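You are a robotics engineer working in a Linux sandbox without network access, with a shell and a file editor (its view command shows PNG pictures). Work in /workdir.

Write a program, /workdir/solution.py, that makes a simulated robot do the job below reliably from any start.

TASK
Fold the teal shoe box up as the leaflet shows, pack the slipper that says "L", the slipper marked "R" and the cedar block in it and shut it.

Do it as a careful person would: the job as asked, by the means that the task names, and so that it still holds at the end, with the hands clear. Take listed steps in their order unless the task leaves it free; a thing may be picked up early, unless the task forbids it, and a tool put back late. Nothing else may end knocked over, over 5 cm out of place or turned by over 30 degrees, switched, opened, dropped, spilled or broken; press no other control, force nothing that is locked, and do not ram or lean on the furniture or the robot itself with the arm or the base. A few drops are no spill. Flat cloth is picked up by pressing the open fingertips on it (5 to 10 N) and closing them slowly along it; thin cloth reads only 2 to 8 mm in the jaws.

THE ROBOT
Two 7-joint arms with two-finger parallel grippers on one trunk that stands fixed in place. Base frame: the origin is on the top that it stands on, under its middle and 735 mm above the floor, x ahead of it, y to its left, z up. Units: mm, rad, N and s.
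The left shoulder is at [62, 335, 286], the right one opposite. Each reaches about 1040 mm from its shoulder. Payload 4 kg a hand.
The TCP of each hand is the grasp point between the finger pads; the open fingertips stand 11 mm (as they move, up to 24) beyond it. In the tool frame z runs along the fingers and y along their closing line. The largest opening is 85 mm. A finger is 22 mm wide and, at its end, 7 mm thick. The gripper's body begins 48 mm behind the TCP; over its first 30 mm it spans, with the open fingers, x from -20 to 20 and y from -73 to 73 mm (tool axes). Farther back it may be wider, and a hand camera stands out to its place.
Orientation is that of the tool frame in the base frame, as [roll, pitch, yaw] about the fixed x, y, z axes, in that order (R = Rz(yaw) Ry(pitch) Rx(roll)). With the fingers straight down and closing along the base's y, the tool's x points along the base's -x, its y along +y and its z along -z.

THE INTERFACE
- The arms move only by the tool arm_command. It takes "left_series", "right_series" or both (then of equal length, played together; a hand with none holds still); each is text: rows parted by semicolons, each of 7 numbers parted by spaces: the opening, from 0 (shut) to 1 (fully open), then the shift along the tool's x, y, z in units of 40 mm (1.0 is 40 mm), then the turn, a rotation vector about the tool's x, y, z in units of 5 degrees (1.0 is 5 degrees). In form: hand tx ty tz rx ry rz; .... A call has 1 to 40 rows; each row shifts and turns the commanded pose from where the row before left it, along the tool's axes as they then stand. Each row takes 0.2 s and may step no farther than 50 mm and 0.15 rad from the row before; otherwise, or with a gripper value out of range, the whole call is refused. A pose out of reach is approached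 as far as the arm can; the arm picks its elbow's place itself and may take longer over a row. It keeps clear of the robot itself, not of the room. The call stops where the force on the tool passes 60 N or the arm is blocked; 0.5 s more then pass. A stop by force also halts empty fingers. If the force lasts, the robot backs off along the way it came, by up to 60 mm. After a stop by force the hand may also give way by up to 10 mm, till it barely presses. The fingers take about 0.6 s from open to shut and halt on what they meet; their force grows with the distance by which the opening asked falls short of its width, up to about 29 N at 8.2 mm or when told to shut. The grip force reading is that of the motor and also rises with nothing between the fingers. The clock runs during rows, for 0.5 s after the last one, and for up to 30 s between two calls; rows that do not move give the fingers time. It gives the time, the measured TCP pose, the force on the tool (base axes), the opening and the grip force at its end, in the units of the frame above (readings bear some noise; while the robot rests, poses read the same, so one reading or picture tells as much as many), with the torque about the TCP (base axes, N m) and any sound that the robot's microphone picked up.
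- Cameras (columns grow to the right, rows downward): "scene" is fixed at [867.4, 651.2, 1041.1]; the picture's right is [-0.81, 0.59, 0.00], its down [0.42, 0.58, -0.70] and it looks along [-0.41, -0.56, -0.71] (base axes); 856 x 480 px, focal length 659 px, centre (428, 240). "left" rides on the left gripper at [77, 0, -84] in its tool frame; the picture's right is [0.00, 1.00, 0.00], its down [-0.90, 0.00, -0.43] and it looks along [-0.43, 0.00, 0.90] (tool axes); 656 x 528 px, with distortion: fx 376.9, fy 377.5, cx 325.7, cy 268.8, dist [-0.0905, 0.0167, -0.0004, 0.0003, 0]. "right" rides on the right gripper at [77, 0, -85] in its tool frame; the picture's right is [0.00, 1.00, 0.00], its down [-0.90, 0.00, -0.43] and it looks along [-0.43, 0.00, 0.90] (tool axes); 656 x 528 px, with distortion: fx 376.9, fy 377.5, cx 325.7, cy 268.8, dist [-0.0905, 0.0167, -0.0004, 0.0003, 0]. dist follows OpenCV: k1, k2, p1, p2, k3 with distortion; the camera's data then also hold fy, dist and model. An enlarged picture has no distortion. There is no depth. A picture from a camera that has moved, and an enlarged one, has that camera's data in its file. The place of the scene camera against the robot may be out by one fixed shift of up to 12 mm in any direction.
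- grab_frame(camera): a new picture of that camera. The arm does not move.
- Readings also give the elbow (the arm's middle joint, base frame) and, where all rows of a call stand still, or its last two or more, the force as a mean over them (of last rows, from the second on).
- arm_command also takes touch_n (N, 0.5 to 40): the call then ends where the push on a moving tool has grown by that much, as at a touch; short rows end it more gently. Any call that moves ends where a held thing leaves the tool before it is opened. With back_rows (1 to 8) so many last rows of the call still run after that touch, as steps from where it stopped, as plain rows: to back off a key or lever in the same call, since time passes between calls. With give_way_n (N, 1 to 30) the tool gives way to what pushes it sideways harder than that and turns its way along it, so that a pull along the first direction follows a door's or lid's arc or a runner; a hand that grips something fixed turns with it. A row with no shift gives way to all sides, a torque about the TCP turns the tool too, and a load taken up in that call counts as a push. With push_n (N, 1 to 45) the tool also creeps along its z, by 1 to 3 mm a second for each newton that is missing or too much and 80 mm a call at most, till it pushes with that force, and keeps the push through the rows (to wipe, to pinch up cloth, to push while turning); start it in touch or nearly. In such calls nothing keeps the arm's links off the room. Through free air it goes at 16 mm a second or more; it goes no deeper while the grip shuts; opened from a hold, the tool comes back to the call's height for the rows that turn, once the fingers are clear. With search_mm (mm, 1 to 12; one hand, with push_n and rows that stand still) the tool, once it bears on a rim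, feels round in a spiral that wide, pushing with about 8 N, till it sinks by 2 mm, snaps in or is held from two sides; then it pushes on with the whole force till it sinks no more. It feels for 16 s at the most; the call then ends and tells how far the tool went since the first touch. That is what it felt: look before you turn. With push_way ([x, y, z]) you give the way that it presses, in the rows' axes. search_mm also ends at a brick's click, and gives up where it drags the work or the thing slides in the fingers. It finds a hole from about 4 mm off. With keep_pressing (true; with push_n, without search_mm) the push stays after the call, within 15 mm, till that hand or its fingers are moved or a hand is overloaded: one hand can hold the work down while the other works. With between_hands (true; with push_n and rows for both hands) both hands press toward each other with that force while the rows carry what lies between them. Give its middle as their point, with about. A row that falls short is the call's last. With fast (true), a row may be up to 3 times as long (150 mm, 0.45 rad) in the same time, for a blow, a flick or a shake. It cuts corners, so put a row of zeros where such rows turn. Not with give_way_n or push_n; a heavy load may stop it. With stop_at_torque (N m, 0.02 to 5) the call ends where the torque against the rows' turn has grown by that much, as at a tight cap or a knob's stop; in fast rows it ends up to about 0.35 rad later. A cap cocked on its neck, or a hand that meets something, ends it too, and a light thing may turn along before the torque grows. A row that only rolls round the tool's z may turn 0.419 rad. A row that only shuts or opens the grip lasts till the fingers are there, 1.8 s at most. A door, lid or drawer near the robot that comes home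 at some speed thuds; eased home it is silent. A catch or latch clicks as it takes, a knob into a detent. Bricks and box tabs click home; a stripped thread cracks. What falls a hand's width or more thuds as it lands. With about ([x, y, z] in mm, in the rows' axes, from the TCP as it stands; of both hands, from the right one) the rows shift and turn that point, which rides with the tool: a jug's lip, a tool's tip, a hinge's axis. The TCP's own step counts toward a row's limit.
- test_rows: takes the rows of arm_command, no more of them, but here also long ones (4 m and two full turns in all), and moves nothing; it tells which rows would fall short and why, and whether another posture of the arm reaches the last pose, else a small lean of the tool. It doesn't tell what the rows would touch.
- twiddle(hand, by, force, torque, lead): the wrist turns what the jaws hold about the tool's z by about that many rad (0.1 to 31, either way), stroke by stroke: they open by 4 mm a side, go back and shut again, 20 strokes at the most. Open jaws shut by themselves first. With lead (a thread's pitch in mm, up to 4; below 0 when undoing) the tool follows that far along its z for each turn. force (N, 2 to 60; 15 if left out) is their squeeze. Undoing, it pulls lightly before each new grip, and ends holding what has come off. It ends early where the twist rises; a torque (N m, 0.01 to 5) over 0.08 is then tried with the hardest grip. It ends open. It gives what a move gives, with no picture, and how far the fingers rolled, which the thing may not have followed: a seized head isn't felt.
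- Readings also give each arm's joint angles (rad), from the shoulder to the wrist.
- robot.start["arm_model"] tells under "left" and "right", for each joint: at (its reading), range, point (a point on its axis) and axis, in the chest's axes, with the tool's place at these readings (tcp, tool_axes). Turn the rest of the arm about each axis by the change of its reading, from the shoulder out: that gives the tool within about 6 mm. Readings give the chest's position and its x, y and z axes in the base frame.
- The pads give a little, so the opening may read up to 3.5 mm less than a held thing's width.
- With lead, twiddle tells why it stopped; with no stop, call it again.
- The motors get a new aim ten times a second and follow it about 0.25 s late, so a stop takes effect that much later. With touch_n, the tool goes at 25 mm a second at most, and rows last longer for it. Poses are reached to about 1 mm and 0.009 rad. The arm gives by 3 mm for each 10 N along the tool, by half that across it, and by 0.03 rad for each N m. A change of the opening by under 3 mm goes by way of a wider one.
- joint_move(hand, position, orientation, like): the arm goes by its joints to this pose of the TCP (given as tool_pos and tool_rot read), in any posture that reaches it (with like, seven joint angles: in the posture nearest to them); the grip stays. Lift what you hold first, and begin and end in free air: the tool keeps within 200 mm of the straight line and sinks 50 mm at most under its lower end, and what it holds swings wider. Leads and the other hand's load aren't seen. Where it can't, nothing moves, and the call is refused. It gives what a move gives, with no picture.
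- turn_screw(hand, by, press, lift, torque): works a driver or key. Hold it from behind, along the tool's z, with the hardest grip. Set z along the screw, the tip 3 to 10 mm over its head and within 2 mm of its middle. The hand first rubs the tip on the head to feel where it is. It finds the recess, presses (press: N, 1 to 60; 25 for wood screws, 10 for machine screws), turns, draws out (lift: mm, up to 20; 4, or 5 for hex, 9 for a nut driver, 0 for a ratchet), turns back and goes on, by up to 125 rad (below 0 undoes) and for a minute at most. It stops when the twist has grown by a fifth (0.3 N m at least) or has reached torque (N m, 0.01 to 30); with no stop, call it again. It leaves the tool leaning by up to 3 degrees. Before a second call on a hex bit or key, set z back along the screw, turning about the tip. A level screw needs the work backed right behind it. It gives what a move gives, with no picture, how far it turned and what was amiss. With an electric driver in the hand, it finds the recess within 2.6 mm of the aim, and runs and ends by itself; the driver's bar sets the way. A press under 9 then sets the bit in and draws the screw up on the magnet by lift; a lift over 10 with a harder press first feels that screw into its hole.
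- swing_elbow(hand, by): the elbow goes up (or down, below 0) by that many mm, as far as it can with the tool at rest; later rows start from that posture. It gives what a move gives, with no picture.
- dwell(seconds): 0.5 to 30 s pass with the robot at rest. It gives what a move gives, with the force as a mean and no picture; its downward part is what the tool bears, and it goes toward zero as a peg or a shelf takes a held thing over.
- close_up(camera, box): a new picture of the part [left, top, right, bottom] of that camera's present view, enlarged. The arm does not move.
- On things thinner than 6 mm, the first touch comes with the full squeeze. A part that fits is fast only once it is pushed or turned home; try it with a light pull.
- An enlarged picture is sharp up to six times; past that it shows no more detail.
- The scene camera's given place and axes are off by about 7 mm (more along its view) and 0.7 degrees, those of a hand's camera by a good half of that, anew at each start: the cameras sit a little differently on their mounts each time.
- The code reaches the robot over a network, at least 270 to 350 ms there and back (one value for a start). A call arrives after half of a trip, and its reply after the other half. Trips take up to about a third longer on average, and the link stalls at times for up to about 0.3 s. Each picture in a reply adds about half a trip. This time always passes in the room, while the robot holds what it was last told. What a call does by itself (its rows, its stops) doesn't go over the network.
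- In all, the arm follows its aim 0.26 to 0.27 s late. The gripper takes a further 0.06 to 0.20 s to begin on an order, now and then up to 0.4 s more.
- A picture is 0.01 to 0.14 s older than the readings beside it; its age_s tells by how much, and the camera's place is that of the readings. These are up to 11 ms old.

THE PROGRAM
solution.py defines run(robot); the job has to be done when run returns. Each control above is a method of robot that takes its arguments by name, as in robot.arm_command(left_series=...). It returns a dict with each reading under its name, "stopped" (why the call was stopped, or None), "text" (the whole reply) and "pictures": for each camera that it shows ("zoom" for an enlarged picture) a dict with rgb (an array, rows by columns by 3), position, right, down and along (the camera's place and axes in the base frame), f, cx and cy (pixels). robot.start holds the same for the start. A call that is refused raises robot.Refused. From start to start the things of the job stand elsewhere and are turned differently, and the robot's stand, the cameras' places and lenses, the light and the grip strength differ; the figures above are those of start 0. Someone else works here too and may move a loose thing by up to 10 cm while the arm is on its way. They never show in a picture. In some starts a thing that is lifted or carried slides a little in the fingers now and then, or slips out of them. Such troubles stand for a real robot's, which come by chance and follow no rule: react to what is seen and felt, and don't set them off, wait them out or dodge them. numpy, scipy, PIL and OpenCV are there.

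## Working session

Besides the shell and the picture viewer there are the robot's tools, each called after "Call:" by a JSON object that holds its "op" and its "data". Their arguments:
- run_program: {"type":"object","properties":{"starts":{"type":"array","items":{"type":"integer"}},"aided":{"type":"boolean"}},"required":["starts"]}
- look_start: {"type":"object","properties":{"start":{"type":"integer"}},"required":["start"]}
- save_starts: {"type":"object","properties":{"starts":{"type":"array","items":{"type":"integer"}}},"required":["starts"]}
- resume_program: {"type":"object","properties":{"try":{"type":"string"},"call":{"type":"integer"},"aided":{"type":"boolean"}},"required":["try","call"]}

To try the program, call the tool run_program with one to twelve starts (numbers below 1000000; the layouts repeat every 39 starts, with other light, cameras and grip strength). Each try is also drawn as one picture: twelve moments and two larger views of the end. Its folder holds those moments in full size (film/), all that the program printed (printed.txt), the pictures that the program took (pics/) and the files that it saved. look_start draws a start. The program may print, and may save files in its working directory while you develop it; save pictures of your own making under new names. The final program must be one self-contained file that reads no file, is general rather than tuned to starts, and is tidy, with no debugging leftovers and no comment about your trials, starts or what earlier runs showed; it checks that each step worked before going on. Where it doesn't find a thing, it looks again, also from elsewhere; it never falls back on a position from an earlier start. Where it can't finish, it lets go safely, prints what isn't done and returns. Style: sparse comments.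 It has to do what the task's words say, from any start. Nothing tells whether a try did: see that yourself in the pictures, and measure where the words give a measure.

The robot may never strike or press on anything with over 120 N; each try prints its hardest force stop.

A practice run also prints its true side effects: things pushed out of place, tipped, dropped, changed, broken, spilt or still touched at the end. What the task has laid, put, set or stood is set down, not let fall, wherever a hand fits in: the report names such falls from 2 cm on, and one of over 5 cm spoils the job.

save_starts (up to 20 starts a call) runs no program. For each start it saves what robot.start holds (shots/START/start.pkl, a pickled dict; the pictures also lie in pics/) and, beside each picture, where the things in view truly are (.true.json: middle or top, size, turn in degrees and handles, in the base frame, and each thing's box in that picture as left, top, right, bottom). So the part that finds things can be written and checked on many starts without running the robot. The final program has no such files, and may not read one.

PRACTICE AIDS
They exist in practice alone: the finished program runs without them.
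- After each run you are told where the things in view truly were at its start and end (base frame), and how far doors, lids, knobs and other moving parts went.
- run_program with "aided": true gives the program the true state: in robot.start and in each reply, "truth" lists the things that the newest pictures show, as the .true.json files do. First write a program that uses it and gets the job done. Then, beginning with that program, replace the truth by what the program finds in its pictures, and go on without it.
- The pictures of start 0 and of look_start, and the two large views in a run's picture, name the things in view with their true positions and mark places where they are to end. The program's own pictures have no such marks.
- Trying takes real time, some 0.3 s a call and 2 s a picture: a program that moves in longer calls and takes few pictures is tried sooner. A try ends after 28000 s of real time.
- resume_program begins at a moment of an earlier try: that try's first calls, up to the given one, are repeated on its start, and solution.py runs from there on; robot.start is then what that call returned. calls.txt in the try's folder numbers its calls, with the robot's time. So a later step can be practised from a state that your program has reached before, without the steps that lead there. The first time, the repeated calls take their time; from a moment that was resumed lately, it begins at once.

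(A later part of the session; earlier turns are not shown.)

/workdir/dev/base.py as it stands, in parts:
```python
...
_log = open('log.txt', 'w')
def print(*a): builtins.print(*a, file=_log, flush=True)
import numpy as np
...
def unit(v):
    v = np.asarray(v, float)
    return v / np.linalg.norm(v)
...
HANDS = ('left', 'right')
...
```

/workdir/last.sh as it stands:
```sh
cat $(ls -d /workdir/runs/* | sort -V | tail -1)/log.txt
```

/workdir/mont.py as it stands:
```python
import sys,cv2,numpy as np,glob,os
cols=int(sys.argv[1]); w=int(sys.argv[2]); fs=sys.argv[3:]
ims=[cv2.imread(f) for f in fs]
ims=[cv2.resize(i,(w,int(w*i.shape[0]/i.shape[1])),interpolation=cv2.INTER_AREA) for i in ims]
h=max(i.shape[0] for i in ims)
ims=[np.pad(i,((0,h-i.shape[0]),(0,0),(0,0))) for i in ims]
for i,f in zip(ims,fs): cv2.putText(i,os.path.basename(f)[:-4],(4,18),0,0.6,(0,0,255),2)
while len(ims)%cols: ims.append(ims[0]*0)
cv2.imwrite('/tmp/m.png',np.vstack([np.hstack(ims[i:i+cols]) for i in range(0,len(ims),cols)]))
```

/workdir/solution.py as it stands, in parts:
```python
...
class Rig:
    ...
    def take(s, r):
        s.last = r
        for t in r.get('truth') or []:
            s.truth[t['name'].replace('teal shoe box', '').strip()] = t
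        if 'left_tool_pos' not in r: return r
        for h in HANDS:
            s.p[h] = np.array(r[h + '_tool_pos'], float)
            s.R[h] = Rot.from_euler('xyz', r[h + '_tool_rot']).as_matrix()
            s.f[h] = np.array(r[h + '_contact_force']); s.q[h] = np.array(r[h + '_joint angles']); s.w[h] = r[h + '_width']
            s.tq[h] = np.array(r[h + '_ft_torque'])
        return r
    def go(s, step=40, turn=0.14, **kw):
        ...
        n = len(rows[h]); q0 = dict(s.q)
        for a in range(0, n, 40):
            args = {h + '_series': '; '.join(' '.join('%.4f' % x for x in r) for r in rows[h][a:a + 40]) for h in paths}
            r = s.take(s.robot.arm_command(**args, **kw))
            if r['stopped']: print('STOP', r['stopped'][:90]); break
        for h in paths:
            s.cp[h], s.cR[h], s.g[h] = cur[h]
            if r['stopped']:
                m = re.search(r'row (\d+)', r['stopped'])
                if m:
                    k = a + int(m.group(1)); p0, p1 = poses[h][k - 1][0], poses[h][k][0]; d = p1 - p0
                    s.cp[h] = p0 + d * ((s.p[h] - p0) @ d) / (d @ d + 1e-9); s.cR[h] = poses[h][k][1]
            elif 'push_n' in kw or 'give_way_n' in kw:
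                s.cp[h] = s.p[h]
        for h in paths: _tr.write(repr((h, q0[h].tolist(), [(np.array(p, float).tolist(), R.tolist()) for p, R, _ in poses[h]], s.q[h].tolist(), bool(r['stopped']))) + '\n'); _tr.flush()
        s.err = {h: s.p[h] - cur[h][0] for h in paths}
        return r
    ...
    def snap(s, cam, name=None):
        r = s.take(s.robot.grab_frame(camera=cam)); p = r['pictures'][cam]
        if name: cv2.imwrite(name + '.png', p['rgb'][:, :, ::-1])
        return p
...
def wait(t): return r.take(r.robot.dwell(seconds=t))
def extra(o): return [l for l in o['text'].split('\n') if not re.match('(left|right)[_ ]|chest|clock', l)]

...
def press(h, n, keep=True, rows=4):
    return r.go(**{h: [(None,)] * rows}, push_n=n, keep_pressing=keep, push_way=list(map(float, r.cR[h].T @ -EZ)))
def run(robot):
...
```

```bash
cd /workdir; cat > dev/kin.py <<'E'

def skew(a):
    return np.array([[0, -a[2], a[1]], [a[2], 0, -a[0]], [-a[1], a[0], 0]])

class Chain:
    def __init__(s, start, hand):
        m = start['arm_model'][hand]
        s.at = np.array(m['at']); s.lim = np.array(m['range'])
        o = np.array(start['chest position'])
        s.pt = np.array(m['point']) + o; s.ax = np.array([unit(a) for a in m['axis']])
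        s.K = np.array([skew(a) for a in s.ax]); s.K2 = s.K @ s.K
        s.tcp = np.array(m['tcp']) + o; s.R0 = Rot.from_matrix(np.array(m['tool_axes']).T).as_matrix()
    def fk(s, q):
        d = (np.asarray(q) - s.at)[:, None, None]
        E = np.eye(3) + np.sin(d) * s.K + (1 - np.cos(d)) * s.K2
        R = np.eye(3); t = np.zeros(3); pts = np.empty((7, 3)); axs = np.empty((7, 3))
        for i in range(7):
            pts[i] = R @ s.pt[i] + t; axs[i] = R @ s.ax[i]
            R = R @ E[i]; t = pts[i] - R @ s.pt[i]
        return R @ s.tcp + t, R @ s.R0, pts, axs
    def ik(s, q, p, R, n=30):
        q = np.array(q, float)
        for _ in range(n):
            p1, R1, pts, axs = s.fk(q)
            e = np.r_[(p - p1) / 300, Rot.from_matrix(R @ R1.T).as_rotvec()]
            if np.abs(e).max() < 1e-3: break
            J = np.vstack([np.cross(axs, p1 - pts).T / 300, axs.T])
            dq = J.T @ np.linalg.solve(J @ J.T + 1e-4 * np.eye(6), e)
            q += dq / max(1, np.abs(dq).max() / 0.4)
        return q, np.abs(e).max()
E
cat > fitk.py <<'E'
exec(open('dev/base.py').read().replace("def print","def _print")); exec(open('dev/kin.py').read())
import pickle,sys
np.set_printoptions(precision=2)
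st=pickle.load(open('shots/0/start.pkl','rb')); C={h:Chain(st,h) for h in HANDS}
for h in HANDS:
    p,R,pts,axs=C[h].fk(np.zeros(7)); print(h,p,R.tolist() and R.round(2).tolist(),pts.round(1).tolist(),axs.round(2).tolist())
for l in open(sys.argv[1]):
    h,q0,poses,q1,stop=eval(l)
    if stop or np.abs(np.array(q1)-q0).max()<0.15: continue
    q=q0
    for p,R in poses: q,e=C[h].ik(q,np.array(p),np.array(R))
    print(h,len(poses),np.array(q0),np.array(q1),q-q1, C[h].fk(q1)[0]-poses[-1][0])
E
python3 fitk.py runs/009_start34/trace.txt
```

```text
left [  60.07  328.88 1330.45] [[-1.0, 0.0, 0.0], [-0.0, -1.0, 0.0], [0.0, 0.0, 1.0]] [[60.0, 330.2, 157.5], [60.0, 335.6, 285.8], [60.0, 342.0, 496.2], [60.0, 335.6, 706.6], [60.0, 329.3, 915.0], [60.0, 329.0, 1020.9], [60.1, 328.9, 1188.4]] [[0.0, 0.0, -1.0], [0.0, 1.0, 0.0], [0.0, -0.0, 1.0], [0.0, 1.0, -0.0], [-0.0, 0.0, 1.0], [0.0, 1.0, -0.0], [0.0, 0.0, 1.0]]
right [  59.76 -328.33 1330.41] [[-1.0, 0.0, -0.0], [-0.0, -1.0, 0.0], [-0.0, 0.0, 1.0]] [[60.0, -329.8, 157.5], [60.0, -335.2, 285.8], [60.0, -341.5, 496.2], [60.0, -335.1, 706.5], [59.9, -328.8, 915.0], [59.9, -328.5, 1020.9], [59.8, -328.4, 1188.4]] [[0.0, 0.0, 1.0], [-0.0, 1.0, 0.0], [-0.0, 0.0, -1.0], [0.0, 1.0, -0.0], [0.0, 0.0, -1.0], [-0.0, 1.0, 0.0], [0.0, -0.0, -1.0]]
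left 10 [-0.01  0.39 -0.75  1.41  0.26  1.45  2.41] [-0.77  0.17 -0.82  1.75  0.13  1.28  3.06] [ 0.12 -0.02  0.16  0.01 -0.04 -0.01  0.04] [ 1.01 -1.18  1.47]
right 10 [-0.39  0.49 -0.9   1.58  0.4   1.26  2.57] [-0.12  0.65 -0.52  2.39  1.08  0.35  2.27] [ 0.01 -0.01  0.02  0.   -0.02 -0.01  0.02] [ 0.05  0.4  -0.47]
right 11 [-0.1   0.66 -0.48  2.39  1.12  0.32  2.24] [-0.08  0.73 -0.52  2.15  0.83  0.47  2.05] [-0.   -0.    0.   -0.   -0.01 -0.    0.02] [-0.93 -0.54 -1.14]
right 17 [-0.14  0.68 -0.6   2.15  0.77  0.54  2.1 ] [-0.78  1.99 -2.25  2.15  1.48  2.05  3.06] [-0.32 -0.64  0.91 -0.25 -0.53 -0.89  1.49] [-0.8  53.53 26.67]
left 18 [-0.77  0.17 -0.82  1.75  0.13  1.28  3.06] [ 0.46  1.19 -0.59  0.94  0.32  1.22  1.85] [-0.01  0.01 -0.01  0.01  0.01 -0.01 -0.01] [ 1.37 -2.24  7.99]
left 3 [ 0.46  1.1  -0.6   1.08  0.31  1.16  1.79] [ 0.45  1.17 -0.6   0.92  0.32  1.25  1.87] [ 0.  0.  0. -0. -0.  0. -0.] [-0.32  0.32  0.82]
left 19 [ 0.45  1.17 -0.6   0.92  0.32  1.25  1.87] [ 0.39  1.33 -0.72  0.7   0.15  1.5   1.98] [-0.   -0.   -0.    0.01  0.   -0.    0.  ] [ 1.19 -0.82 -0.16]
left 6 [ 0.39  1.26 -0.73  0.81  0.13  1.44  1.93] [ 0.52  1.04 -0.61  1.09  0.28  1.19  1.72] [ 0. -0.  0.  0.  0. -0. -0.] [ 0.52 -0.71 -0.15]
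left 6 [ 0.53  1.04 -0.61  1.09  0.29  1.19  1.71] [ 0.4   1.26 -0.73  0.81  0.14  1.44  1.93] [-0.  0.  0.  0. -0. -0. -0.] [-0.34 -1.03  0.95]
left 11 [ 0.4   1.26 -0.73  0.81  0.14  1.44  1.93] [ 0.76  0.93 -0.48  1.25  0.45  1.06  1.43] [-0. -0.  0.  0. -0. -0.  0.] [ 1.17 -0.37  0.51]
left 4 [ 0.75  0.94 -0.5   1.25  0.46  1.07  1.43] [ 0.74  0.82 -0.54  1.13  0.4   1.29  1.48] [ 0.  0. -0.  0.  0. -0.  0.] [0.61 0.68 1.51]
right 4 [-0.8   2.02 -2.21  2.17  1.51  2.04  3.06] [-0.83  1.63 -2.14  2.04  1.25  1.81  3.04] [ 0.1   0.21 -0.25 -0.14 -0.08  0.29  0.77] [15.11 12.55 -7.25]
```

```bash
cd /workdir; cat > dev/base.py <<'E'
import time, re, builtins
import numpy as np
import cv2
from scipy.spatial.transform import Rotation as Rot
_log = open('log.txt', 'w')
def print(*a): builtins.print(*a, file=_log, flush=True)

def unit(v):
    v = np.asarray(v, float)
    return v / np.linalg.norm(v)
def rot(axis, deg):
    return Rot.from_rotvec(unit(axis) * np.radians(deg)).as_matrix()
def frame(z, x):
    z = unit(z); x = np.asarray(x, float); x = unit(x - z * (x @ z))
    return np.column_stack([x, np.cross(z, x), z])
def cs(deg): return np.cos(np.radians(deg)), np.sin(np.radians(deg))
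EX, EY, EZ = np.eye(3)
HANDS = ('left', 'right')
np.set_printoptions(precision=1, suppress=True, linewidth=200)

def densify(cur, paths, step, turn):
    out = {h: [] for h in paths}
    for i in range(max(map(len, paths.values()))):
        nxt = {}; n = 1
        for h, v in paths.items():
            w = tuple(v[min(i, len(v) - 1)]) + (None, None)
            nxt[h] = tuple(cur[h][k] if w[k] is None else w[k] for k in range(3))
            n = max(n, int(np.ceil(np.linalg.norm(nxt[h][0] - cur[h][0]) / step)), int(np.ceil(Rot.from_matrix(cur[h][1].T @ nxt[h][1]).magnitude() / turn)))
        for h in paths:
            p, R, _ = cur[h]; d = nxt[h][0] - p; rv = Rot.from_matrix(R.T @ nxt[h][1]).as_rotvec()
            out[h] += [(p + d * k / n, R @ Rot.from_rotvec(rv * k / n).as_matrix(), nxt[h][2]) for k in range(1, n + 1)]
        cur = nxt
    return out

class Rig:
    def __init__(s, robot):
        s.robot = robot; s.p = {}; s.R = {}; s.g = {}; s.f = {}; s.q = {}; s.w = {}; s.truth = {}; s.tq = {}
        s.take(robot.start)
        if not s.p: s.take(robot.dwell(seconds=0.5))
        s.cp = dict(s.p); s.cR = dict(s.R)
        for h in HANDS: s.g[h] = min(1, max(0, s.w[h] / 85)) if s.w[h] > 5 else 0
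        s.chain = {h: Chain(START0, h) for h in HANDS}
    def take(s, r):
        s.last = r
        for t in r.get('truth') or []:
            s.truth[t['name'].replace('teal shoe box', '').strip()] = t
        if r.get('truth'): s.fresh = [t['name'].replace('teal shoe box', '').strip() for t in r['truth']]
        if 'left_tool_pos' not in r: return r
        ex = [l for l in r['text'].split('\n') if not re.match('(left|right)[_ ]|chest|clock', l)]
        if ex: print('   >>', ex)
        for h in HANDS:
            s.p[h] = np.array(r[h + '_tool_pos'], float)
            s.R[h] = Rot.from_euler('xyz', r[h + '_tool_rot']).as_matrix()
            s.f[h] = np.array(r[h + '_contact_force']); s.q[h] = np.array(r[h + '_joint angles']); s.w[h] = r[h + '_width']
            s.tq[h] = np.array(r[h + '_ft_torque'])
        return r
    def go(s, step=40, turn=0.13, **kw):
        paths = {h: kw.pop(h) for h in HANDS if h in kw}
        paths = {h: (v if isinstance(v, list) else [v]) for h, v in paths.items()}
        while True:
            paths = densify({h: (s.cp[h], s.cR[h], s.g[h]) for h in paths}, paths, step + 1e-6, turn + 1e-6)
            args = {}
            for h, v in paths.items():
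                rows = [[g, *(R0.T @ (p - p0) / 40), *(np.degrees(Rot.from_matrix(R0.T @ R).as_rotvec()) / 5)] for (p0, R0, _), (p, R, g) in zip([(s.cp[h], s.cR[h], 0)] + v, v[:40])]
                args[h + '_series'] = '; '.join(' '.join('%.5f' % x for x in r) for r in rows)
            r = s.take(s.robot.arm_command(**args, **kw)); k = len(rows)
            m = re.search(r'row (\d+)', r['stopped'] or '')
            if m: k = int(m.group(1))
            s.err = {h: s.p[h] - v[-1][0] for h, v in paths.items()}
            for h, v in paths.items():
                s.cp[h], s.cR[h], s.g[h] = v[k - 1]
                if r['stopped'] or 'give_way_n' in kw: s.cp[h], s.cR[h] = s.p[h], s.R[h]
                elif 'push_n' in kw:
                    w = s.cR[h] @ unit(kw.get('push_way', EZ)); s.cp[h] = s.cp[h] + w * ((s.p[h] - s.cp[h]) @ w + 0.3 * max(0, -s.f[h] @ w) * (0.5 + 0.5 * (w @ s.cR[h][:, 2]) ** 2))
            paths = {h: v[k:] for h, v in paths.items()}
            if not paths[h] or (r['stopped'] and 'left the tool' not in r['stopped']): return r
    def jump(s, h, p, R, like=None):
        kw = {} if like is None else {'like': list(map(float, like))}
        r = s.take(s.robot.joint_move(hand=h, position=list(map(float, p)), orientation=list(map(float, Rot.from_matrix(R).as_euler('xyz'))), **kw))
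        s.cp[h], s.cR[h] = np.array(p, float), R
        return r
    def margin(s, h, q, path):
        ch = s.chain[h]; m = 9
        for p, R, _ in path:
            q, e = ch.ik(q, p, R)
            if e > 0.01: return -9, q
            pts = ch.fk(q)[2]
            m = min(m, (q - ch.lim[:, 0]).min(), (ch.lim[:, 1] - q).min(), (pts[3, 2] - 250) / 300)
        return m, q
    def enter(s, h, path):
        path = densify({h: path[0]}, {h: path}, 60, 0.3)[h]
        p, R, g = path[0]; ch = s.chain[h]; sg = -1 if h == 'left' else 1
        w = p - 309 * R[:, 2] - ch.pt[0]; az = np.arctan2(w[1], w[0]) * sg; best = []
        for q3 in (0, -0.5, 0.5):
            for q7 in (-2, 0, 2):
                q, e = ch.ik([az + q3 * 0.8, 0.6, q3, 1.6, 0, 0.9, q7], p, R, 60); q = (q + np.pi) % (2 * np.pi) - np.pi
                if e < 0.01:
                    m = s.margin(h, q, path)[0]; best.append((min(m, 0.4) - 0.05 * abs(q[2] + 0.2) - 0.01 * np.abs(q - s.q[h]).sum(), m, q))
        _, m, q = max(best, key=lambda b: b[0])
        if m < 0.15: print('enter', h, 'margin %.2f' % m, q)
        s.jump(h, p, R, q)
    def snap(s, cam, name=None):
        r = s.take(s.robot.grab_frame(camera=cam)); p = r['pictures'][cam]
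        if name: cv2.imwrite(name + '.png', p['rgb'][:, :, ::-1])
        return p
    def zoom(s, cam, pt, half, name, pic=None):
        p = pic or s.snap(cam); d = np.asarray(pt) - p['position']; z = d @ p['along']
        u = p['cx'] + p['f'] * (d @ p['right']) / z; v = p['cy'] + p['f'] * (d @ p['down']) / z; k = half * p['f'] / z
        H, W = p['rgb'].shape[:2]
        r = s.take(s.robot.close_up(camera=cam, box=[int(max(0, u - k)), int(max(0, v - k)), int(min(W, u + k)), int(min(H, v + k))]))
        cv2.imwrite(name + '.png', r['pictures']['zoom']['rgb'][:, :, ::-1])
    def angles(s):
        b = s.truth['']
        return f"box {[int(x) for x in b['centre']]} y{b['yaw']:.0f} t{b['tilt']} " + ' '.join(''.join(w[0] for w in k.split()) + ('=' if k in s.fresh else '~') + '%.0f' % t['now'] for k, t in sorted(s.truth.items()) if 'now' in t and abs(t['now']) > 0.5)

def setup(robot):
    global r
    r = Rig(robot); setbox(); r.n = 0; r.scene = robot.start['pictures'].get('scene')
def setbox():
    global B, c
    b = r.truth['']; B = rot(EZ, b['yaw'] - 90); c = np.array(b['centre']) * [1, 1, 0]
def W(*p): return c + B @ np.array(p, float)
def rep(n, h='left'):
    o = HANDS[h == 'left']
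    print(n, 'tip', B.T @ (r.p[h] + r.R[h][:, 2] * tiplen(r.g[h]) - c), 'F', B.T @ r.f[h], 'Fo', B.T @ r.f[o], r.angles())
def see(name, at=(0, 0, 70), half=190):
    r.scene = r.scene or r.snap('scene'); r.n += 1; r.zoom('scene', W(*at), half, 'v%02d_%s' % (r.n, name), r.scene)
def wait(t): return r.take(r.robot.dwell(seconds=t))
def tiplen(g): return np.interp(g, [0, .25, .5, .75, 1], [24.5, 24.3, 22.3, 18, 11])
def TP(p, z=-EZ, x=EX, g=0, off=(0, 0, 0)):
    R = B @ frame(z, x); return (W(*p) - R @ (np.array(off, float) + [0, 0, tiplen(g)]), R, g)
def press(h, n, keep=True, rows=4):
    return r.go(**{h: [(None,)] * rows}, push_n=n, keep_pressing=keep, push_way=list(map(float, r.cR[h].T @ -EZ)))
def mv(h, path, **kw): return r.go(**{h: path}, **kw)
def up(h, dz): return mv(h, (r.cp[h] + [0, 0, dz],))
E
python3 - <<'E'
import pickle
d=pickle.load(open('/workdir/shots/0/start.pkl','rb'))
open('/workdir/dev/base.py','a').write('START0 = '+repr({k:d[k] for k in ['arm_model','chest position']})+'\n')
E
cat > mk.sh <<'E'
cd /workdir; cat dev/base.py dev/kin.py "$@" > solution.py
E
cat > dev/e4.py <<'E'
def run(robot):
    setup(robot)
    r.enter('left', [(np.array([400, 250, 300.]), frame(-EZ, EX), 0)])
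    r.enter('right', [TP((0, 0, 150))])
    mv('right', TP((0, 0, 8)))
    for n, d in [(5, [30, 0, 0]), (20, [30, 0, 0]), (20, [-30, 0, 0]), (20, [0, 30, 0]), (20, [0, -30, 0])]:
        press('right', n, False); rep('press', 'right')
        mv('right', (r.cp['right'] + d,), step=5, push_n=n); rep('drag', 'right')
    up('right', 40); print(r.err); setbox()
    mv('right', [TP((110, -230, 40)), TP((110, -230, 5))])
    press('right', 10, False); rep('table', 'right')
    mv('right', (r.cp['right'] + B @ [0, 20, 0],), step=3, push_n=10); rep('slide', 'right')
    up('right', 40); print(r.err)
    mv('right', [TP((-100, -230, 40)), TP((-100, -230, 5))])
    press('right', 2, False); rep('table', 'right')
    mv('right', (r.cp['right'] + B @ [50, 0, 0],), step=3, push_n=2); rep('shove', 'right')
    up('right', 40); setbox()
    mv('right', [TP((0, 0, 40), g=1), TP((0, 0, 8), g=1)])
    press('right', 30, False); rep('press', 'right'); print(r.w)
    mv('right', (r.cp['right'] + [30, 0, 0],), step=5, push_n=30); rep('drag', 'right')
    mv('right', (None, rot(EZ, -30) @ r.cR['right']), turn=0.04, push_n=30); rep('turn', 'right'); print(r.tq['right'] * 100)
    up('right', 100); see('end', (-100, 0, 0), 300)
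E
sh mk.sh dev/e4.py
```

```text
(no output)
```

Call:
{"op": "run_program", "data": {"starts": [34], "aided": true}}

```text
start 34: the program ran to its end; ended at 69 s after 28 calls; force stops 1, the hardest at 60 N; side effects: none; picture: runs/010_start34/film.png
truly, at the start (base frame, mm): teal shoe box middle [331.0, -258.0, 2.0], turned 118.0 degrees; slipper middle [351.0, 246.0, 25.0], turned -85.0 degrees; teal shoe box inside top [328.0, -260.0, 3.0], turned 118.0 degrees; slipper middle [258.0, 240.0, 25.0], turned -88.0 degrees; cedar block middle [313.0, 108.0, 17.0], turned -172.0 degrees; teal shoe box front wall middle [429.0, -206.0, 2.0], turned to 0.0 degrees (shut 90.0, open 0.0); teal shoe box left front ear middle [493.0, -329.0, 2.0], turned to -0.0 degrees (shut 90.0, open 0.0); teal shoe box left outer wall middle [399.0, -386.0, 2.0], turned to 0.0 degrees (shut 90.0, open 0.0); teal shoe box left wall top middle [418.0, -421.0, 2.0], turned to 0.0 degrees (shut 90.0, open 0.0); teal shoe box right front ear middle [363.0, -84.0, 2.0], turned to -0.0 degrees (shut 90.0, open 0.0); teal shoe box left inner wall middle [436.0, -456.0, 2.0], turned to 0.0 degrees (shut 90.0, open 0.0); teal shoe box right outer wall middle [263.0, -130.0, 2.0], turned to 0.0 degrees (shut 90.0, open 0.0); white work board middle [308.0, 198.0, 4.0], turned -176.0 degrees; teal shoe box back wall middle [233.0, -309.0, 2.0], turned to -0.0 degrees (shut 90.0, open 0.0); teal shoe box left back ear middle [300.0, -431.0, 2.0], turned to 0.0 degrees (shut 90.0, open 0.0); teal shoe box right wall top middle [245.0, -94.0, 2.0], turned to 0.0 degrees (shut 90.0, open 0.0)
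truly, at the end (base frame, mm): teal shoe box middle [362.0, -244.0, 2.0], turned 122.0 degrees; slipper middle [351.0, 246.0, 25.0], turned -85.0 degrees; teal shoe box inside top [358.0, -246.0, 3.0], turned 122.0 degrees; slipper middle [258.0, 240.0, 25.0], turned -88.0 degrees; cedar block middle [313.0, 108.0, 17.0], turned -172.0 degrees; teal shoe box front wall middle [455.0, -186.0, 2.0], turned to 0.2 degrees (shut 90.0, open 0.0); teal shoe box back wall middle [268.0, -303.0, 2.0], turned to 0.1 degrees (shut 90.0, open 0.0); teal shoe box right outer wall middle [284.0, -122.0, 2.0], turned to 0.4 degrees (shut 90.0, open 0.0); teal shoe box left outer wall middle [439.0, -367.0, 2.0], turned to 0.1 degrees (shut 90.0, open 0.0); teal shoe box right front ear middle [380.0, -69.0, 2.0], turned to 0.3 degrees (shut 90.0, open 0.0); teal shoe box right back ear middle [195.0, -185.0, 2.0], turned to 0.3 degrees (shut 90.0, open 0.0); teal shoe box left front ear middle [528.0, -304.0, 2.0], turned to 0.2 degrees (shut 90.0, open 0.0); teal shoe box left back ear middle [343.0, -420.0, 2.0], turned to 0.2 degrees (shut 90.0, open 0.0); teal shoe box right wall top middle [263.0, -88.0, 2.0], turned to -0.1 degrees (shut 90.0, open 0.0); teal shoe box left wall top middle [460.0, -401.0, 2.0], turned to -0.1 degrees (shut 90.0, open 0.0); teal shoe box lid middle [176.0, -361.0, 2.0], turned to -0.1 degrees (shut 90.0, open 0.0)
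truly, parts that move: teal shoe box front wall turns from 90 (shut) to 0 (open) degrees: 0 at the start, 0 to 0.2 on the way, 0.2 at the end; teal shoe box left front ear turns from 90 (shut) to 0 (open) degrees: -0 at the start, -0 to 0.2 on the way, 0.2 at the end; teal shoe box left outer wall turns from 90 (shut) to 0 (open) degrees: 0 at the start, 0 to 0.1 on the way, 0.1 at the end; teal shoe box left wall top turns from 90 (shut) to 0 (open) degrees: 0 at the start, -0.1 to 0 on the way, -0.1 at the end; teal shoe box right front ear turns from 90 (shut) to 0 (open) degrees: -0 at the start, -0 to 0.3 on the way, 0.3 at the end; teal shoe box left inner wall turns from 90 (shut) to 0 (open) degrees: 0 at the start, 0 to 0 on the way, -0 at the end; teal shoe box right outer wall turns from 90 (shut) to 0 (open) degrees: 0 at the start, 0 to 0.6 on the way, 0.4 at the end; teal shoe box back wall turns from 90 (shut) to 0 (open) degrees: -0 at the start, -0 to 0.1 on the way, 0.1 at the end
```

```bash
sh /workdir/last.sh
```

```text
press tip [ 0.4 -1.   2.4] F [-0.  -0.2 -0.1] Fo [-0.3  0.6  0.5] box [331, -258, 2] y118 t0 
drag tip [ 25.9 -14.2   2.4] F [-2.3 -0.1  3.9] Fo [ 0.6  0.3 -0.5] box [339, -258, 2] y118 t0 
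press tip [ 25.9 -14.3   2.1] F [-5.6  1.8 21.2] Fo [ 0.3  0.5 -0.1] box [339, -258, 2] y118 t0 
drag tip [ 51.5 -27.    2. ] F [-6.2  2.8 17.1] Fo [-0.1  0.3  1.2] box [354, -258, 2] y117 t0 
press tip [ 51.4 -27.1   1.9] F [-7.1  4.7 20.5] Fo [-0.9 -0.6  0. ] box [354, -258, 2] y117 t0 
drag tip [ 35.  -18.    2.3] F [ 6.7 -4.8 17.3] Fo [-0.  -0.2 -0.2] box [345, -258, 2] y118 t0 
press tip [ 34.9 -18.    2.3] F [ 6.5 -5.3 18.6] Fo [-0.3  0.7 -0.9] box [345, -258, 2] y118 t0 
drag tip [40.5  7.3  2. ] F [-3.7 -5.9 18.7] Fo [-0.5 -0.5  0.1] box [342, -245, 2] y118 t0 
press tip [40.5  7.4  1.9] F [-5.3 -7.6 22.5] Fo [-0.8 -0.4  0. ] box [342, -245, 2] y118 t0 
drag tip [ 31.5 -11.6   1.9] F [ 1.1  7.  19.7] Fo [ 0.8 -0.2  0.2] box [343, -256, 2] y118 t0 
{'right': array([ 1.2, -1.9, -0.7])}
table tip [ 109.1 -228.7  -12. ] F [ 0.3 -0.5  0.2] Fo [ 0.1  0.3 -0.3] box [343, -256, 2] y118 t0 
slide tip [ 108.9 -208.5  -41.1] F [ 0.4  0.3 -0.1] Fo [-0.5  0.4 -0.5] box [343, -256, 2] y118 t0 
{'right': array([-2.5,  0.3, -0.2])}
table tip [ -99.7 -227.5    1.5] F [-0.7  0.   0.9] Fo [-0.4  0.2  0.8] box [343, -256, 2] y118 t0 
shove tip [ -51.3 -227.8   -0.4] F [-2.   0.3  2.9] Fo [-0.4  0.1 -0.6] box [350, -245, 2] y123 t0 
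press tip [1.8 2.6 2. ] F [-3.6  1.2 30.5] Fo [-0.6  0.2  0.4] box [350, -245, 2] y123 t0 
{'left': 85.2, 'right': 85.8}
   >> ['stops so far: 1, the hardest at 60 N', 'stopped in row 6 (right hand): the force on the tool passed its limit at 60 N (the readings are from after the stop); the commanded pose is now the measured one']
drag tip [12.6 -4.9  1.5] F [ 1.3 -0.5  4.3] Fo [-0.3  0.2  1.4] box [362, -244, 2] y122 t0 row=1
   >> ['stops so far: 1, the hardest at 60 N']
turn tip [17.3 -7.4 -3.9] F [ 1.8 -4.6 26.7] Fo [-0.2 -0.6  0.5] box [362, -244, 2] y122 t0 row=1
[-25.   0.  43.]
   >> ['stops so far: 1, the hardest at 60 N']
```

```bash
cd /workdir; cat runs/010_start34/calls.txt | tail -8 | cut -c1-250; python3 mont.py 2 640 runs/010_start34/v01_end.png runs/010_start34/film/10*
```

```text
21 56.0 s arm_command
22 57.2 s arm_command
23 59.8 s arm_command
24 61.5 s arm_command
25 63.5 s arm_command
26 67.2 s arm_command
27 68.7 s arm_command
28 69.1 s close_up
```

View /tmp/m.png

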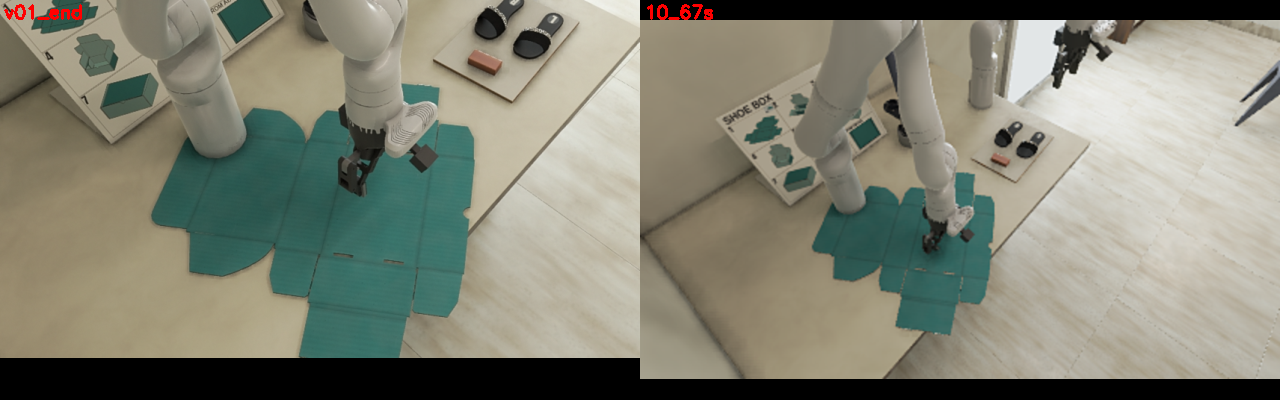

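```bash
cd /workdir; sed -i "s/if not re.match('(left|right)\[_ \]|chest|clock', l)/if not re.match('(left|right)[_ ]|chest|clock|stops so', l)/" dev/base.py; cat > dev/e5.py <<'E'
def run(robot):
    setup(robot)
    zr = [0.2, 0.4, -1]
    r.enter('right', [TP((-30, -60, 150), zr), TP((-30, -60, 8), zr)])
    mv('right', TP((-30, -60, 8), zr)); press('right', 30); rep('hold', 'right')
    zl = [-0.27, 0, -1]
    L = lambda x, z: TP((x, 50, z), zl, EX, 0, (-11, 0, 0))
    r.enter('left', [TP((0, 150, 150)), L(160, 0)])
    mv('left', TP((0, 150, 6))); press('left', 8, False)
    for i in range(2): mv('left', (r.cp['left'] + [20, 0, 0],), step=4, push_n=8); wait(2); rep('card')
    up('left', 30); mv('left', TP((85, 220, 30))); mv('left', TP((90, 220, 4))); press('left', 8, False)
    for i in range(2): mv('left', (r.cp['left'] + [0, 20, 0],), step=4, push_n=8); wait(2); rep('table')
    up('left', 30)
    r.go(left=[L(160, 40), L(152, -3)]); rep('down')
    pw = list(map(float, r.cR['left'].T @ B @ -EX))
    r.go(left=[(None,)] * 4, push_n=10, push_way=pw); rep('push')
    p0 = r.cp['left'].copy()
    def A(a):
        t = np.radians(a); return (p0 + B @ [73 * (np.cos(t) - 1), 0, 73 * np.sin(t)],)
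    o = r.go(left=[(None,)] * 2 + [A(a) for a in range(0, 21, 4)], push_n=10, push_way=pw); rep(20)
    r.go(left=L(160, 20)); rep('rel')
    def P(a):
        t = np.radians(a); return L(74 + 60 * np.cos(t) + 1.5 * np.sin(t), 1.5 + 60 * np.sin(t) - 1.5 * np.cos(t))
    zl = [-0.6, 0, -1]
    r.go(left=[L(160, -15), L(140, -15)] + [P(a) for a in range(0, 50, 10)], step=10)
    for a in [60, 75, 90, 105, 120, 135, 150, 160, 150, 135, 120, 105, 90, 75]:
        zl = [-0.6 if a < 80 else -.27, 0, -1]
        setbox(); r.go(left=P(a), step=5); wait(8); t = np.radians(r.truth['front wall']['now']); f = B.T @ r.f['left']
        print(a, 'M %.3f' % (0.06 * (f[0] * np.sin(t) - f[2] * np.cos(t))), f, r.angles())
    zl = -EZ
    r.go(left=[L(120, 100), L(30, 100), L(30, 55)])
    for a in [75, 60, 40, 20, 2]:
        t = np.radians(a); q = lambda t: L(74 - 23.5 + 55 * np.cos(t), 3 + 55 * np.sin(t))
        r.go(left=[q(u) for u in np.linspace(1.6, t, 5)], step=10); wait(8);  t = np.radians(r.truth['front wall']['now']); f = B.T @ r.f['left']
        print(a, 'M %.3f' % (0.055 * (f[0] * np.sin(t) - f[2] * np.cos(t))), f, r.angles())
        r.go(left=[q(u) for u in np.linspace(t, 1.9, 5)], step=10); print('rel', r.angles())
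    r.go(left=(r.cp['left'] + [0, 0, 100],), right=(r.cp['right'] + [0, 0, 100],))
E
sh mk.sh dev/e5.py
```

```text
(no output)
```

Call:
{"op": "run_program", "data": {"starts": [6], "aided": true}}

```text
start 6: the program ran to its end; ended at 285 s after 69 calls; force stops 0; side effects: none; picture: runs/011_start6/film.png
truly, at the start (base frame, mm): teal shoe box middle [340.0, 126.0, 2.0], turned 91.0 degrees; slipper middle [228.0, 494.0, 25.0], turned 135.0 degrees; teal shoe box inside top [336.0, 126.0, 3.0], turned 91.0 degrees; slipper middle [295.0, 559.0, 25.0], turned 132.0 degrees; cedar block middle [168.0, 624.0, 17.0], turned 48.0 degrees; teal shoe box left outer wall middle [343.0, -19.0, 2.0], turned to 0.0 degrees (shut 90.0, open 0.0); teal shoe box left front ear middle [452.0, -10.0, 2.0], turned to -0.0 degrees (shut 90.0, open 0.0); teal shoe box left wall top middle [344.0, -59.0, 2.0], turned to 0.0 degrees (shut 90.0, open 0.0); teal shoe box front wall middle [450.0, 129.0, 2.0], turned to 0.0 degrees (shut 90.0, open 0.0); teal shoe box left inner wall middle [345.0, -98.0, 2.0], turned to 0.0 degrees (shut 90.0, open 0.0); teal shoe box left back ear middle [234.0, -15.0, 2.0], turned to 0.0 degrees (shut 90.0, open 0.0); white work board middle [230.0, 559.0, 4.0], turned 44.0 degrees; teal shoe box back wall middle [229.0, 123.0, 2.0], turned to -0.0 degrees (shut 90.0, open 0.0); teal shoe box right outer wall middle [336.0, 271.0, 2.0], turned to 0.0 degrees (shut 90.0, open 0.0); teal shoe box right front ear middle [446.0, 267.0, 2.0], turned to 0.0 degrees (shut 90.0, open 0.0); teal shoe box right inner wall middle [334.0, 350.0, 2.0], turned to 0.0 degrees (shut 90.0, open 0.0)
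truly, at the end (base frame, mm): teal shoe box middle [364.0, 135.0, 2.0], turned 95.0 degrees; slipper middle [228.0, 494.0, 25.0], turned 135.0 degrees; teal shoe box inside top [360.0, 135.0, 3.0], turned 95.0 degrees; slipper middle [295.0, 559.0, 25.0], turned 132.0 degrees; cedar block middle [168.0, 624.0, 17.0], turned 48.0 degrees; teal shoe box left back ear middle [267.0, -12.0, 2.0], turned to 0.1 degrees (shut 90.0, open 0.0); teal shoe box back wall middle [254.0, 126.0, 2.0], turned to 0.1 degrees (shut 90.0, open 0.0); teal shoe box left outer wall middle [376.0, -9.0, 2.0], turned to 0.1 degrees (shut 90.0, open 0.0); teal shoe box left wall top middle [380.0, -49.0, 2.0], turned to -0.0 degrees (shut 90.0, open 0.0); teal shoe box front wall middle [468.0, 144.0, 22.0], turned to 33.2 degrees (shut 90.0, open 0.0); teal shoe box left inner wall middle [383.0, -88.0, 2.0], turned to -0.0 degrees (shut 90.0, open 0.0); teal shoe box left lid wing middle [154.0, -8.0, 2.0], turned to 0.1 degrees (shut 90.0, open 0.0); teal shoe box lid middle [145.0, 117.0, 2.0], turned to 0.0 degrees (shut 90.0, open 0.0); teal shoe box right outer wall middle [352.0, 280.0, 2.0], turned to 0.0 degrees (shut 90.0, open 0.0); teal shoe box right front ear middle [456.0, 282.0, 20.0], turned to -2.6 degrees (shut 90.0, open 0.0); teal shoe box left front ear middle [484.0, 8.0, 14.0], turned to -15.2 degrees (shut 90.0, open 0.0)
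truly, parts that move: teal shoe box left outer wall turns from 90 (shut) to 0 (open) degrees: 0 at the start, 0 to 0.3 on the way, 0.1 at the end; teal shoe box left front ear turns from 90 (shut) to 0 (open) degrees: -0 at the start, -69.7 to -0 on the way, -15.2 at the end; teal shoe box left wall top turns from 90 (shut) to 0 (open) degrees: 0 at the start, 0 to 0 on the way, -0 at the end; teal shoe box front wall turns from 90 (shut) to 0 (open) degrees: 0 at the start, 0 to 158.7 on the way, 33.2 at the end; teal shoe box left inner wall turns from 90 (shut) to 0 (open) degrees: 0 at the start, 0 to 0 on the way, -0 at the end; teal shoe box left back ear turns from 90 (shut) to 0 (open) degrees: 0 at the start, 0 to 0.1 on the way, 0.1 at the end; teal shoe box back wall turns from 90 (shut) to 0 (open) degrees: -0 at the start, -0 to 1.9 on the way, 0.1 at the end; teal shoe box right outer wall turns from 90 (shut) to 0 (open) degrees: 0 at the start, 0 to 0.5 on the way, 0 at the end
```

```bash
sh /workdir/last.sh
```

```text
hold tip [-30.  -59.3   4.2] F [-4.2 -7.8 30.6] Fo [-0.5 -0.5  0.3] box [340, 126, 2] y91 t0 
card tip [ 16.9 153.9   2. ] F [-5.   0.4  9.4] Fo [-4.9 -6.7 30.4] box [340, 126, 2] y91 t0 
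card tip [ 36.5 153.1   2.2] F [-4.2  0.3  9.3] Fo [-4.9 -8.4 30.2] box [340, 126, 2] y91 t0 
table tip [ 89.2 242.   -0.6] F [-0.4 -4.8  7. ] Fo [-3.6 -7.5 29.9] box [340, 127, 2] y91 t0 
table tip [ 89.9 262.   -0.6] F [-0.1 -4.2  8.1] Fo [-3.8 -6.6 30.2] box [340, 127, 2] y91 t0 
down tip [159.8  51.7  -8. ] F [ 0.8 -0.2  1. ] Fo [-3.8 -7.2 30.1] box [340, 127, 2] y91 t0 
push tip [154.6  54.   -6.5] F [ 8.6  0.9 -0.1] Fo [-4.2 -6.6 30. ] box [339, 127, 2] y92 t0 fw=1
20 tip [149.1  55.6  18.2] F [ 8.3  3.4 -1. ] Fo [-5.2 -6.1 29.5] box [338, 128, 2] y92 t0 fw=21
rel tip [167.3  52.9  16.1] F [ 0.6 -0.1 -1. ] Fo [-4.  -6.5 30.8] box [338, 128, 2] y92 t0 fw=4
60 M 0.113 [ 2.3 -0.4  0.2] box [337, 129, 2] y93 t0 fw=60
75 M 0.183 [ 2.8  0.5 -1.3] box [337, 130, 2] y93 t0 fw=78
90 M 0.182 [ 3.1 -0.4 -0.8] box [337, 130, 2] y93 t0 fw=93
105 M 0.202 [ 3.7  0.  -0.5] box [337, 130, 2] y93 t0 fw=108
120 M 0.163 [ 2.9 -0.1  0.5] box [337, 130, 2] y93 t0 fw=123
135 M 0.260 [ 4.2 -0.1  2. ] box [337, 130, 2] y93 t0 fw=137 lfe=-4 rfe=-4
150 M 0.538 [ 5.7 -0.4  7. ] box [337, 130, 2] y94 t0 fw=147 lfe=-28 rfe=-28
160 M 0.482 [7.  1.2 5.9] box [337, 130, 2] y94 t0 fw=159 lfe=-70 rfe=-70
150 M 0.185 [ 4.4 -0.1  1.2] box [337, 130, 2] y94 t0 fw=153 lfe=-55 rfe=-55
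135 M 0.105 [0.7 0.3 1.7] box [337, 131, 2] y94 t0 fw=139 lfe=-39 rfe=-39
120 M 0.073 [ 1.1 -0.6  0.6] box [337, 131, 2] y94 t0 fw=124 lfe=-39 rfe=-39
105 M 0.032 [ 0.7  0.6 -0.5] box [337, 131, 2] y94 t0 fw=110 lfe=-39 rfe=-39
90 M 0.041 [0.6 0.4 0.6] box [337, 131, 2] y94 t0 fw=95 lfe=-39 rfe=-39
75 M 0.014 [0.2 0.2 0.2] box [337, 131, 2] y94 t0 fw=95 lfe=-39 rfe=-39
75 M -0.041 [-0.7  0.6  0.7] box [338, 131, 2] y93 t0 fw=83 lfe=-39 rfe=-37
rel box [338, 131, 2] y93 t0 fw=83 lfe=-39 rfe=-37
60 M -0.512 [-8.2 -0.4  6.3] box [344, 130, 2] y91 t1 bw=1 fw=78 lfe=-36 rfe=-27
rel box [344, 130, 2] y91 t0 fw=81 lfe=-36 rfe=-27
40 M -0.908 [-12.1   2.8  13.1] box [352, 133, 4] y91 t2 bw=2 fw=65 lfe=-29 rfe=-20
rel box [352, 133, 2] y91 t0 fw=80 lfe=-31 rfe=-24
20 M -0.604 [-6.1  4.9  9.5] box [362, 134, 3] y93 t1 bw=1 fw=46 lfe=-13 rfe=-8
rel box [361, 134, 2] y93 t0 fw=70 lfe=-25 rfe=-11
2 M -0.352 [0.5 1.6 6.5] box [366, 135, 2] y95 t0 fw=6 lfe=-2
rel box [365, 136, 2] y95 t0 fw=30 lfe=-14 rfe=-2
```

```bash
cd /workdir
cat > dev/ops.py <<'E'
def hand(s): return 'left' if s > 0 else 'right'
def lean(deg, az):
    c_, s_ = cs(deg); return -np.array([s_ * cs(az)[0], s_ * cs(az)[1], c_])
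def above(pose, z): return (np.r_[pose[0][:2], z], pose[1], pose[2])
def park(h):
    s = 1 if h == 'left' else -1
    r.enter(h, [(np.array([400, 380 * s, 300.]), frame(-EZ, EX), r.g[h])])
def come(h, path, z=170):
    r.enter(h, [above(path[0], z)] + path); mv(h, [above(path[0], z)] * 2 + [path[0]], step=25)
def pry(h, edge, n, L, upto=45, force=10):
    n = np.array(n, float); e = np.array(edge, float)
    P = lambda d, z: TP(e + n * d + EZ * z, -EZ, n, 0, (-11, 0, 0))
    mv(h, P(7, 5)); press(h, 3, False, 5); rep('table', h)
    r.cp[h] = r.cp[h].copy()
    mv(h, [(None,)] * 5, push_n=force, push_way=[-1, 0, 0]); rep('push', h)
    p0 = r.cp[h].copy()
    mv(h, [(None,)] * 1 + [(p0 + B @ (n * L * (cs(a)[0] - 1) + EZ * L * cs(a)[1]),) for a in np.arange(5, upto + 1, 5)], push_n=force, push_way=[-1, 0, 0]); rep('pried', h)
def front_wall(s, top=142):
    w, o = hand(s), hand(-s)
    H = TP((-35, -55 * s, 8), [0.2, 0.4 * s, -1]); come(o, [H]); press(o, 30)
    P = lambda a, y, rr=58: TP((74 + rr * cs(a)[0] + 1.5 * cs(a)[1], y, 1.5 + rr * cs(a)[1] - 1.5 * cs(a)[0]), off=(-11, 0, 0))
    come(w, [TP((165, -30 * s, 20)), P(140, 45 * s)])
    pry(w, (147, -30 * s, 0), EX, 73)
    mv(w, [P(70, 30 * s), P(90, 45 * s)] + [P(a, 45 * s) for a in (105, 120, 132, top)], step=10); rep('over', w)
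    mv(w, [P(120, 45 * s), P(95, 45 * s), P(70, 45 * s), TP((115, 45 * s, 150))], step=20); up(o, 150); rep('front', w)
def grip_front(h, y, cam, z=35):
    G = lambda g, z: (TP((74, y, z), -EZ, cam * EY, 0)[0], B @ frame(-EZ, cam * EY), g)
    come(h, [G(0.5, z)]); mv(h, [G(0, z)] * 2); rep('pinch', h); print(r.w[h])
def shift(h, x, y, d):
    B1 = rot(EZ, d); c1 = np.array([x, y, 0.]); p = B.T @ (r.cp[h] - c); R = B.T @ r.cR[h]; d0 = np.degrees(np.arctan2(B[1, 0], B[0, 0]))
    mv(h, [(c + (c1 - c) * t + rot(EZ, d0 + (d - d0) * t) @ p, rot(EZ, d0 + (d - d0) * t) @ R) for t in np.linspace(0.2, 1, 5)], step=20, turn=0.1); rep('shift', h); setbox()
def let_go(h, dz=130):
    mv(h, [(None, None, 0.4)] * 2); up(h, dz)
def lift_ear(s):
    w, o = hand(s), hand(-s)
    come(o, [TP((-55, -30 * s, 8))]); press(o, 30)
    come(w, [TP((-104, 193 * s, 20), -EZ, s * EY)])
    pry(w, (-104, 175 * s, 0), s * EY, 70); see('ear')
    P = lambda a: TP((-104, s * (105 + 52 * cs(a)[0] + 1.5), 1.5 + 52 * cs(a)[1]), -EZ, s * EY, off=(-11, 0, 0))
    mv(w, [P(70)], step=10); rep('ear', w)
    mv(w, [P(40), TP((-104, 193 * s, 150), -EZ, s * EY)]); up(o, 150); rep('ear', w)
def back_wall(s, top=142):
    w, o = hand(s), hand(-s)
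    H = TP((30, -90 * s, 16), lean(48, -90 * s), EX); come(o, [H]); press(o, 35); rep('hold', o)
    zl = lean(56, 90 * s)
    Q = lambda x, y, z: TP((x, y * s, z), zl, EZ)
    def P(a, y=85, rr=52):
        t = 1.5 + 9 * abs(cs(a)[0]) + 9 * cs(a)[1]
        return Q(-74 - rr * cs(a)[0] - t * cs(a)[1], y, 1.5 + rr * cs(a)[1] - t * cs(a)[0])
    path = [Q(-118, 185, 14), Q(-118, 128, 13), Q(-116, 116, 20), P(45, 105), P(55, 95), P(70, 90), P(90), P(105), P(120), P(132), P(top)]
    come(w, path)
    for i, p in enumerate(path[1:]):
        mv(w, p, step=8); rep(i, w)
        if i in (1, 3, 5, 9): see('bk')
    mv(w, [P(120), P(95), P(75), P(60, 110), P(60, 200)], step=15); up(w, 120); up(o, 150); rep('back', w); see('done')
E
cat > dev/e6.py <<'E'
def run(robot):
    setup(robot); park('left')
    front_wall(1); see('front')
    if r.truth['front wall']['now'] < 60: return
    park('left'); grip_front('right', -45, 1); shift('right', 400, -110, -15); let_go('right')
    lift_ear(1)
    back_wall(1)
E
sh mk.sh dev/ops.py dev/e6.py; cat > last.sh <<'E'
d=$(ls -d /workdir/runs/* | sort -V | tail -1); cat $d/log.txt; tail -1 $d/calls.txt; ls $d/v*.png >/dev/null 2>&1 && python3 /workdir/mont.py 3 ${1:-520} $d/v*.png
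E
```

```text
(no output)
```

Call:
{"op": "run_program", "data": {"starts": [14], "aided": true}}

```text
start 14: the program ran to its end; ended at 45 s after 14 calls; force stops 0; side effects: none; picture: runs/012_start14/film.png
truly, at the start (base frame, mm): teal shoe box middle [280.0, -57.0, 2.0], turned 103.0 degrees; slipper middle [218.0, 381.0, 25.0], turned 21.0 degrees; teal shoe box inside top [276.0, -58.0, 3.0], turned 103.0 degrees; slipper middle [250.0, 293.0, 25.0], turned 18.0 degrees; cedar block middle [361.0, 383.0, 17.0], turned -66.0 degrees; teal shoe box right front ear middle [356.0, 103.0, 2.0], turned to -0.0 degrees (shut 90.0, open 0.0); teal shoe box front wall middle [388.0, -32.0, 2.0], turned to 0.0 degrees (shut 90.0, open 0.0); teal shoe box right outer wall middle [248.0, 84.0, 2.0], turned to 0.0 degrees (shut 90.0, open 0.0); teal shoe box right wall top middle [239.0, 123.0, 2.0], turned to 0.0 degrees (shut 90.0, open 0.0); teal shoe box right inner wall middle [230.0, 162.0, 2.0], turned to 0.0 degrees (shut 90.0, open 0.0); teal shoe box left front ear middle [418.0, -168.0, 2.0], turned to -0.0 degrees (shut 90.0, open 0.0); teal shoe box right back ear middle [143.0, 54.0, 2.0], turned to 0.0 degrees (shut 90.0, open 0.0); teal shoe box back wall middle [172.0, -82.0, 2.0], turned to -0.0 degrees (shut 90.0, open 0.0); teal shoe box left outer wall middle [313.0, -198.0, 2.0], turned to 0.0 degrees (shut 90.0, open 0.0); teal shoe box left wall top middle [322.0, -237.0, 2.0], turned to 0.0 degrees (shut 90.0, open 0.0); teal shoe box left back ear middle [205.0, -217.0, 2.0], turned to 0.0 degrees (shut 90.0, open 0.0)
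truly, at the end (base frame, mm): teal shoe box middle [266.0, -60.0, 2.0], turned 103.0 degrees; slipper middle [218.0, 381.0, 25.0], turned 21.0 degrees; teal shoe box inside top [263.0, -60.0, 3.0], turned 103.0 degrees; slipper middle [250.0, 293.0, 25.0], turned 18.0 degrees; cedar block middle [361.0, 383.0, 17.0], turned -66.0 degrees; teal shoe box front wall middle [374.0, -36.0, 2.0], turned to -0.0 degrees (shut 90.0, open 0.0); teal shoe box right front ear middle [343.0, 100.0, 2.0], turned to 0.0 degrees (shut 90.0, open 0.0); teal shoe box right outer wall middle [235.0, 82.0, 2.0], turned to 0.0 degrees (shut 90.0, open 0.0); teal shoe box left front ear middle [403.0, -171.0, 2.0], turned to 0.0 degrees (shut 90.0, open 0.0); teal shoe box right wall top middle [226.0, 121.0, 2.0], turned to -0.0 degrees (shut 90.0, open 0.0); teal shoe box right inner wall middle [218.0, 159.0, 2.0], turned to -0.0 degrees (shut 90.0, open 0.0); teal shoe box left outer wall middle [298.0, -201.0, 2.0], turned to -0.0 degrees (shut 90.0, open 0.0); teal shoe box back wall middle [158.0, -84.0, 2.0], turned to -0.0 degrees (shut 90.0, open 0.0); teal shoe box right back ear middle [130.0, 52.0, 2.0], turned to 0.0 degrees (shut 90.0, open 0.0); teal shoe box left wall top middle [307.0, -240.0, 2.0], turned to 0.0 degrees (shut 90.0, open 0.0); teal shoe box left back ear middle [190.0, -219.0, 2.0], turned to 0.0 degrees (shut 90.0, open 0.0)
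truly, parts that move: teal shoe box right front ear turns from 90 (shut) to 0 (open) degrees: -0 at the start, -0 to -0 on the way, 0 at the end; teal shoe box front wall turns from 90 (shut) to 0 (open) degrees: 0 at the start, 0 to 0 on the way, -0 at the end; teal shoe box right outer wall turns from 90 (shut) to 0 (open) degrees: 0 at the start, 0 to 0 on the way, 0 at the end; teal shoe box right wall top turns from 90 (shut) to 0 (open) degrees: 0 at the start, 0 to 0 on the way, -0 at the end; teal shoe box right inner wall turns from 90 (shut) to 0 (open) degrees: 0 at the start, 0 to 0 on the way, -0 at the end; teal shoe box left front ear turns from 90 (shut) to 0 (open) degrees: -0 at the start, -0 to -0 on the way, 0 at the end; teal shoe box right back ear turns from 90 (shut) to 0 (open) degrees: 0 at the start, 0 to 0 on the way, 0 at the end; teal shoe box back wall turns from 90 (shut) to 0 (open) degrees: -0 at the start, -0 to -0 on the way, -0 at the end
```

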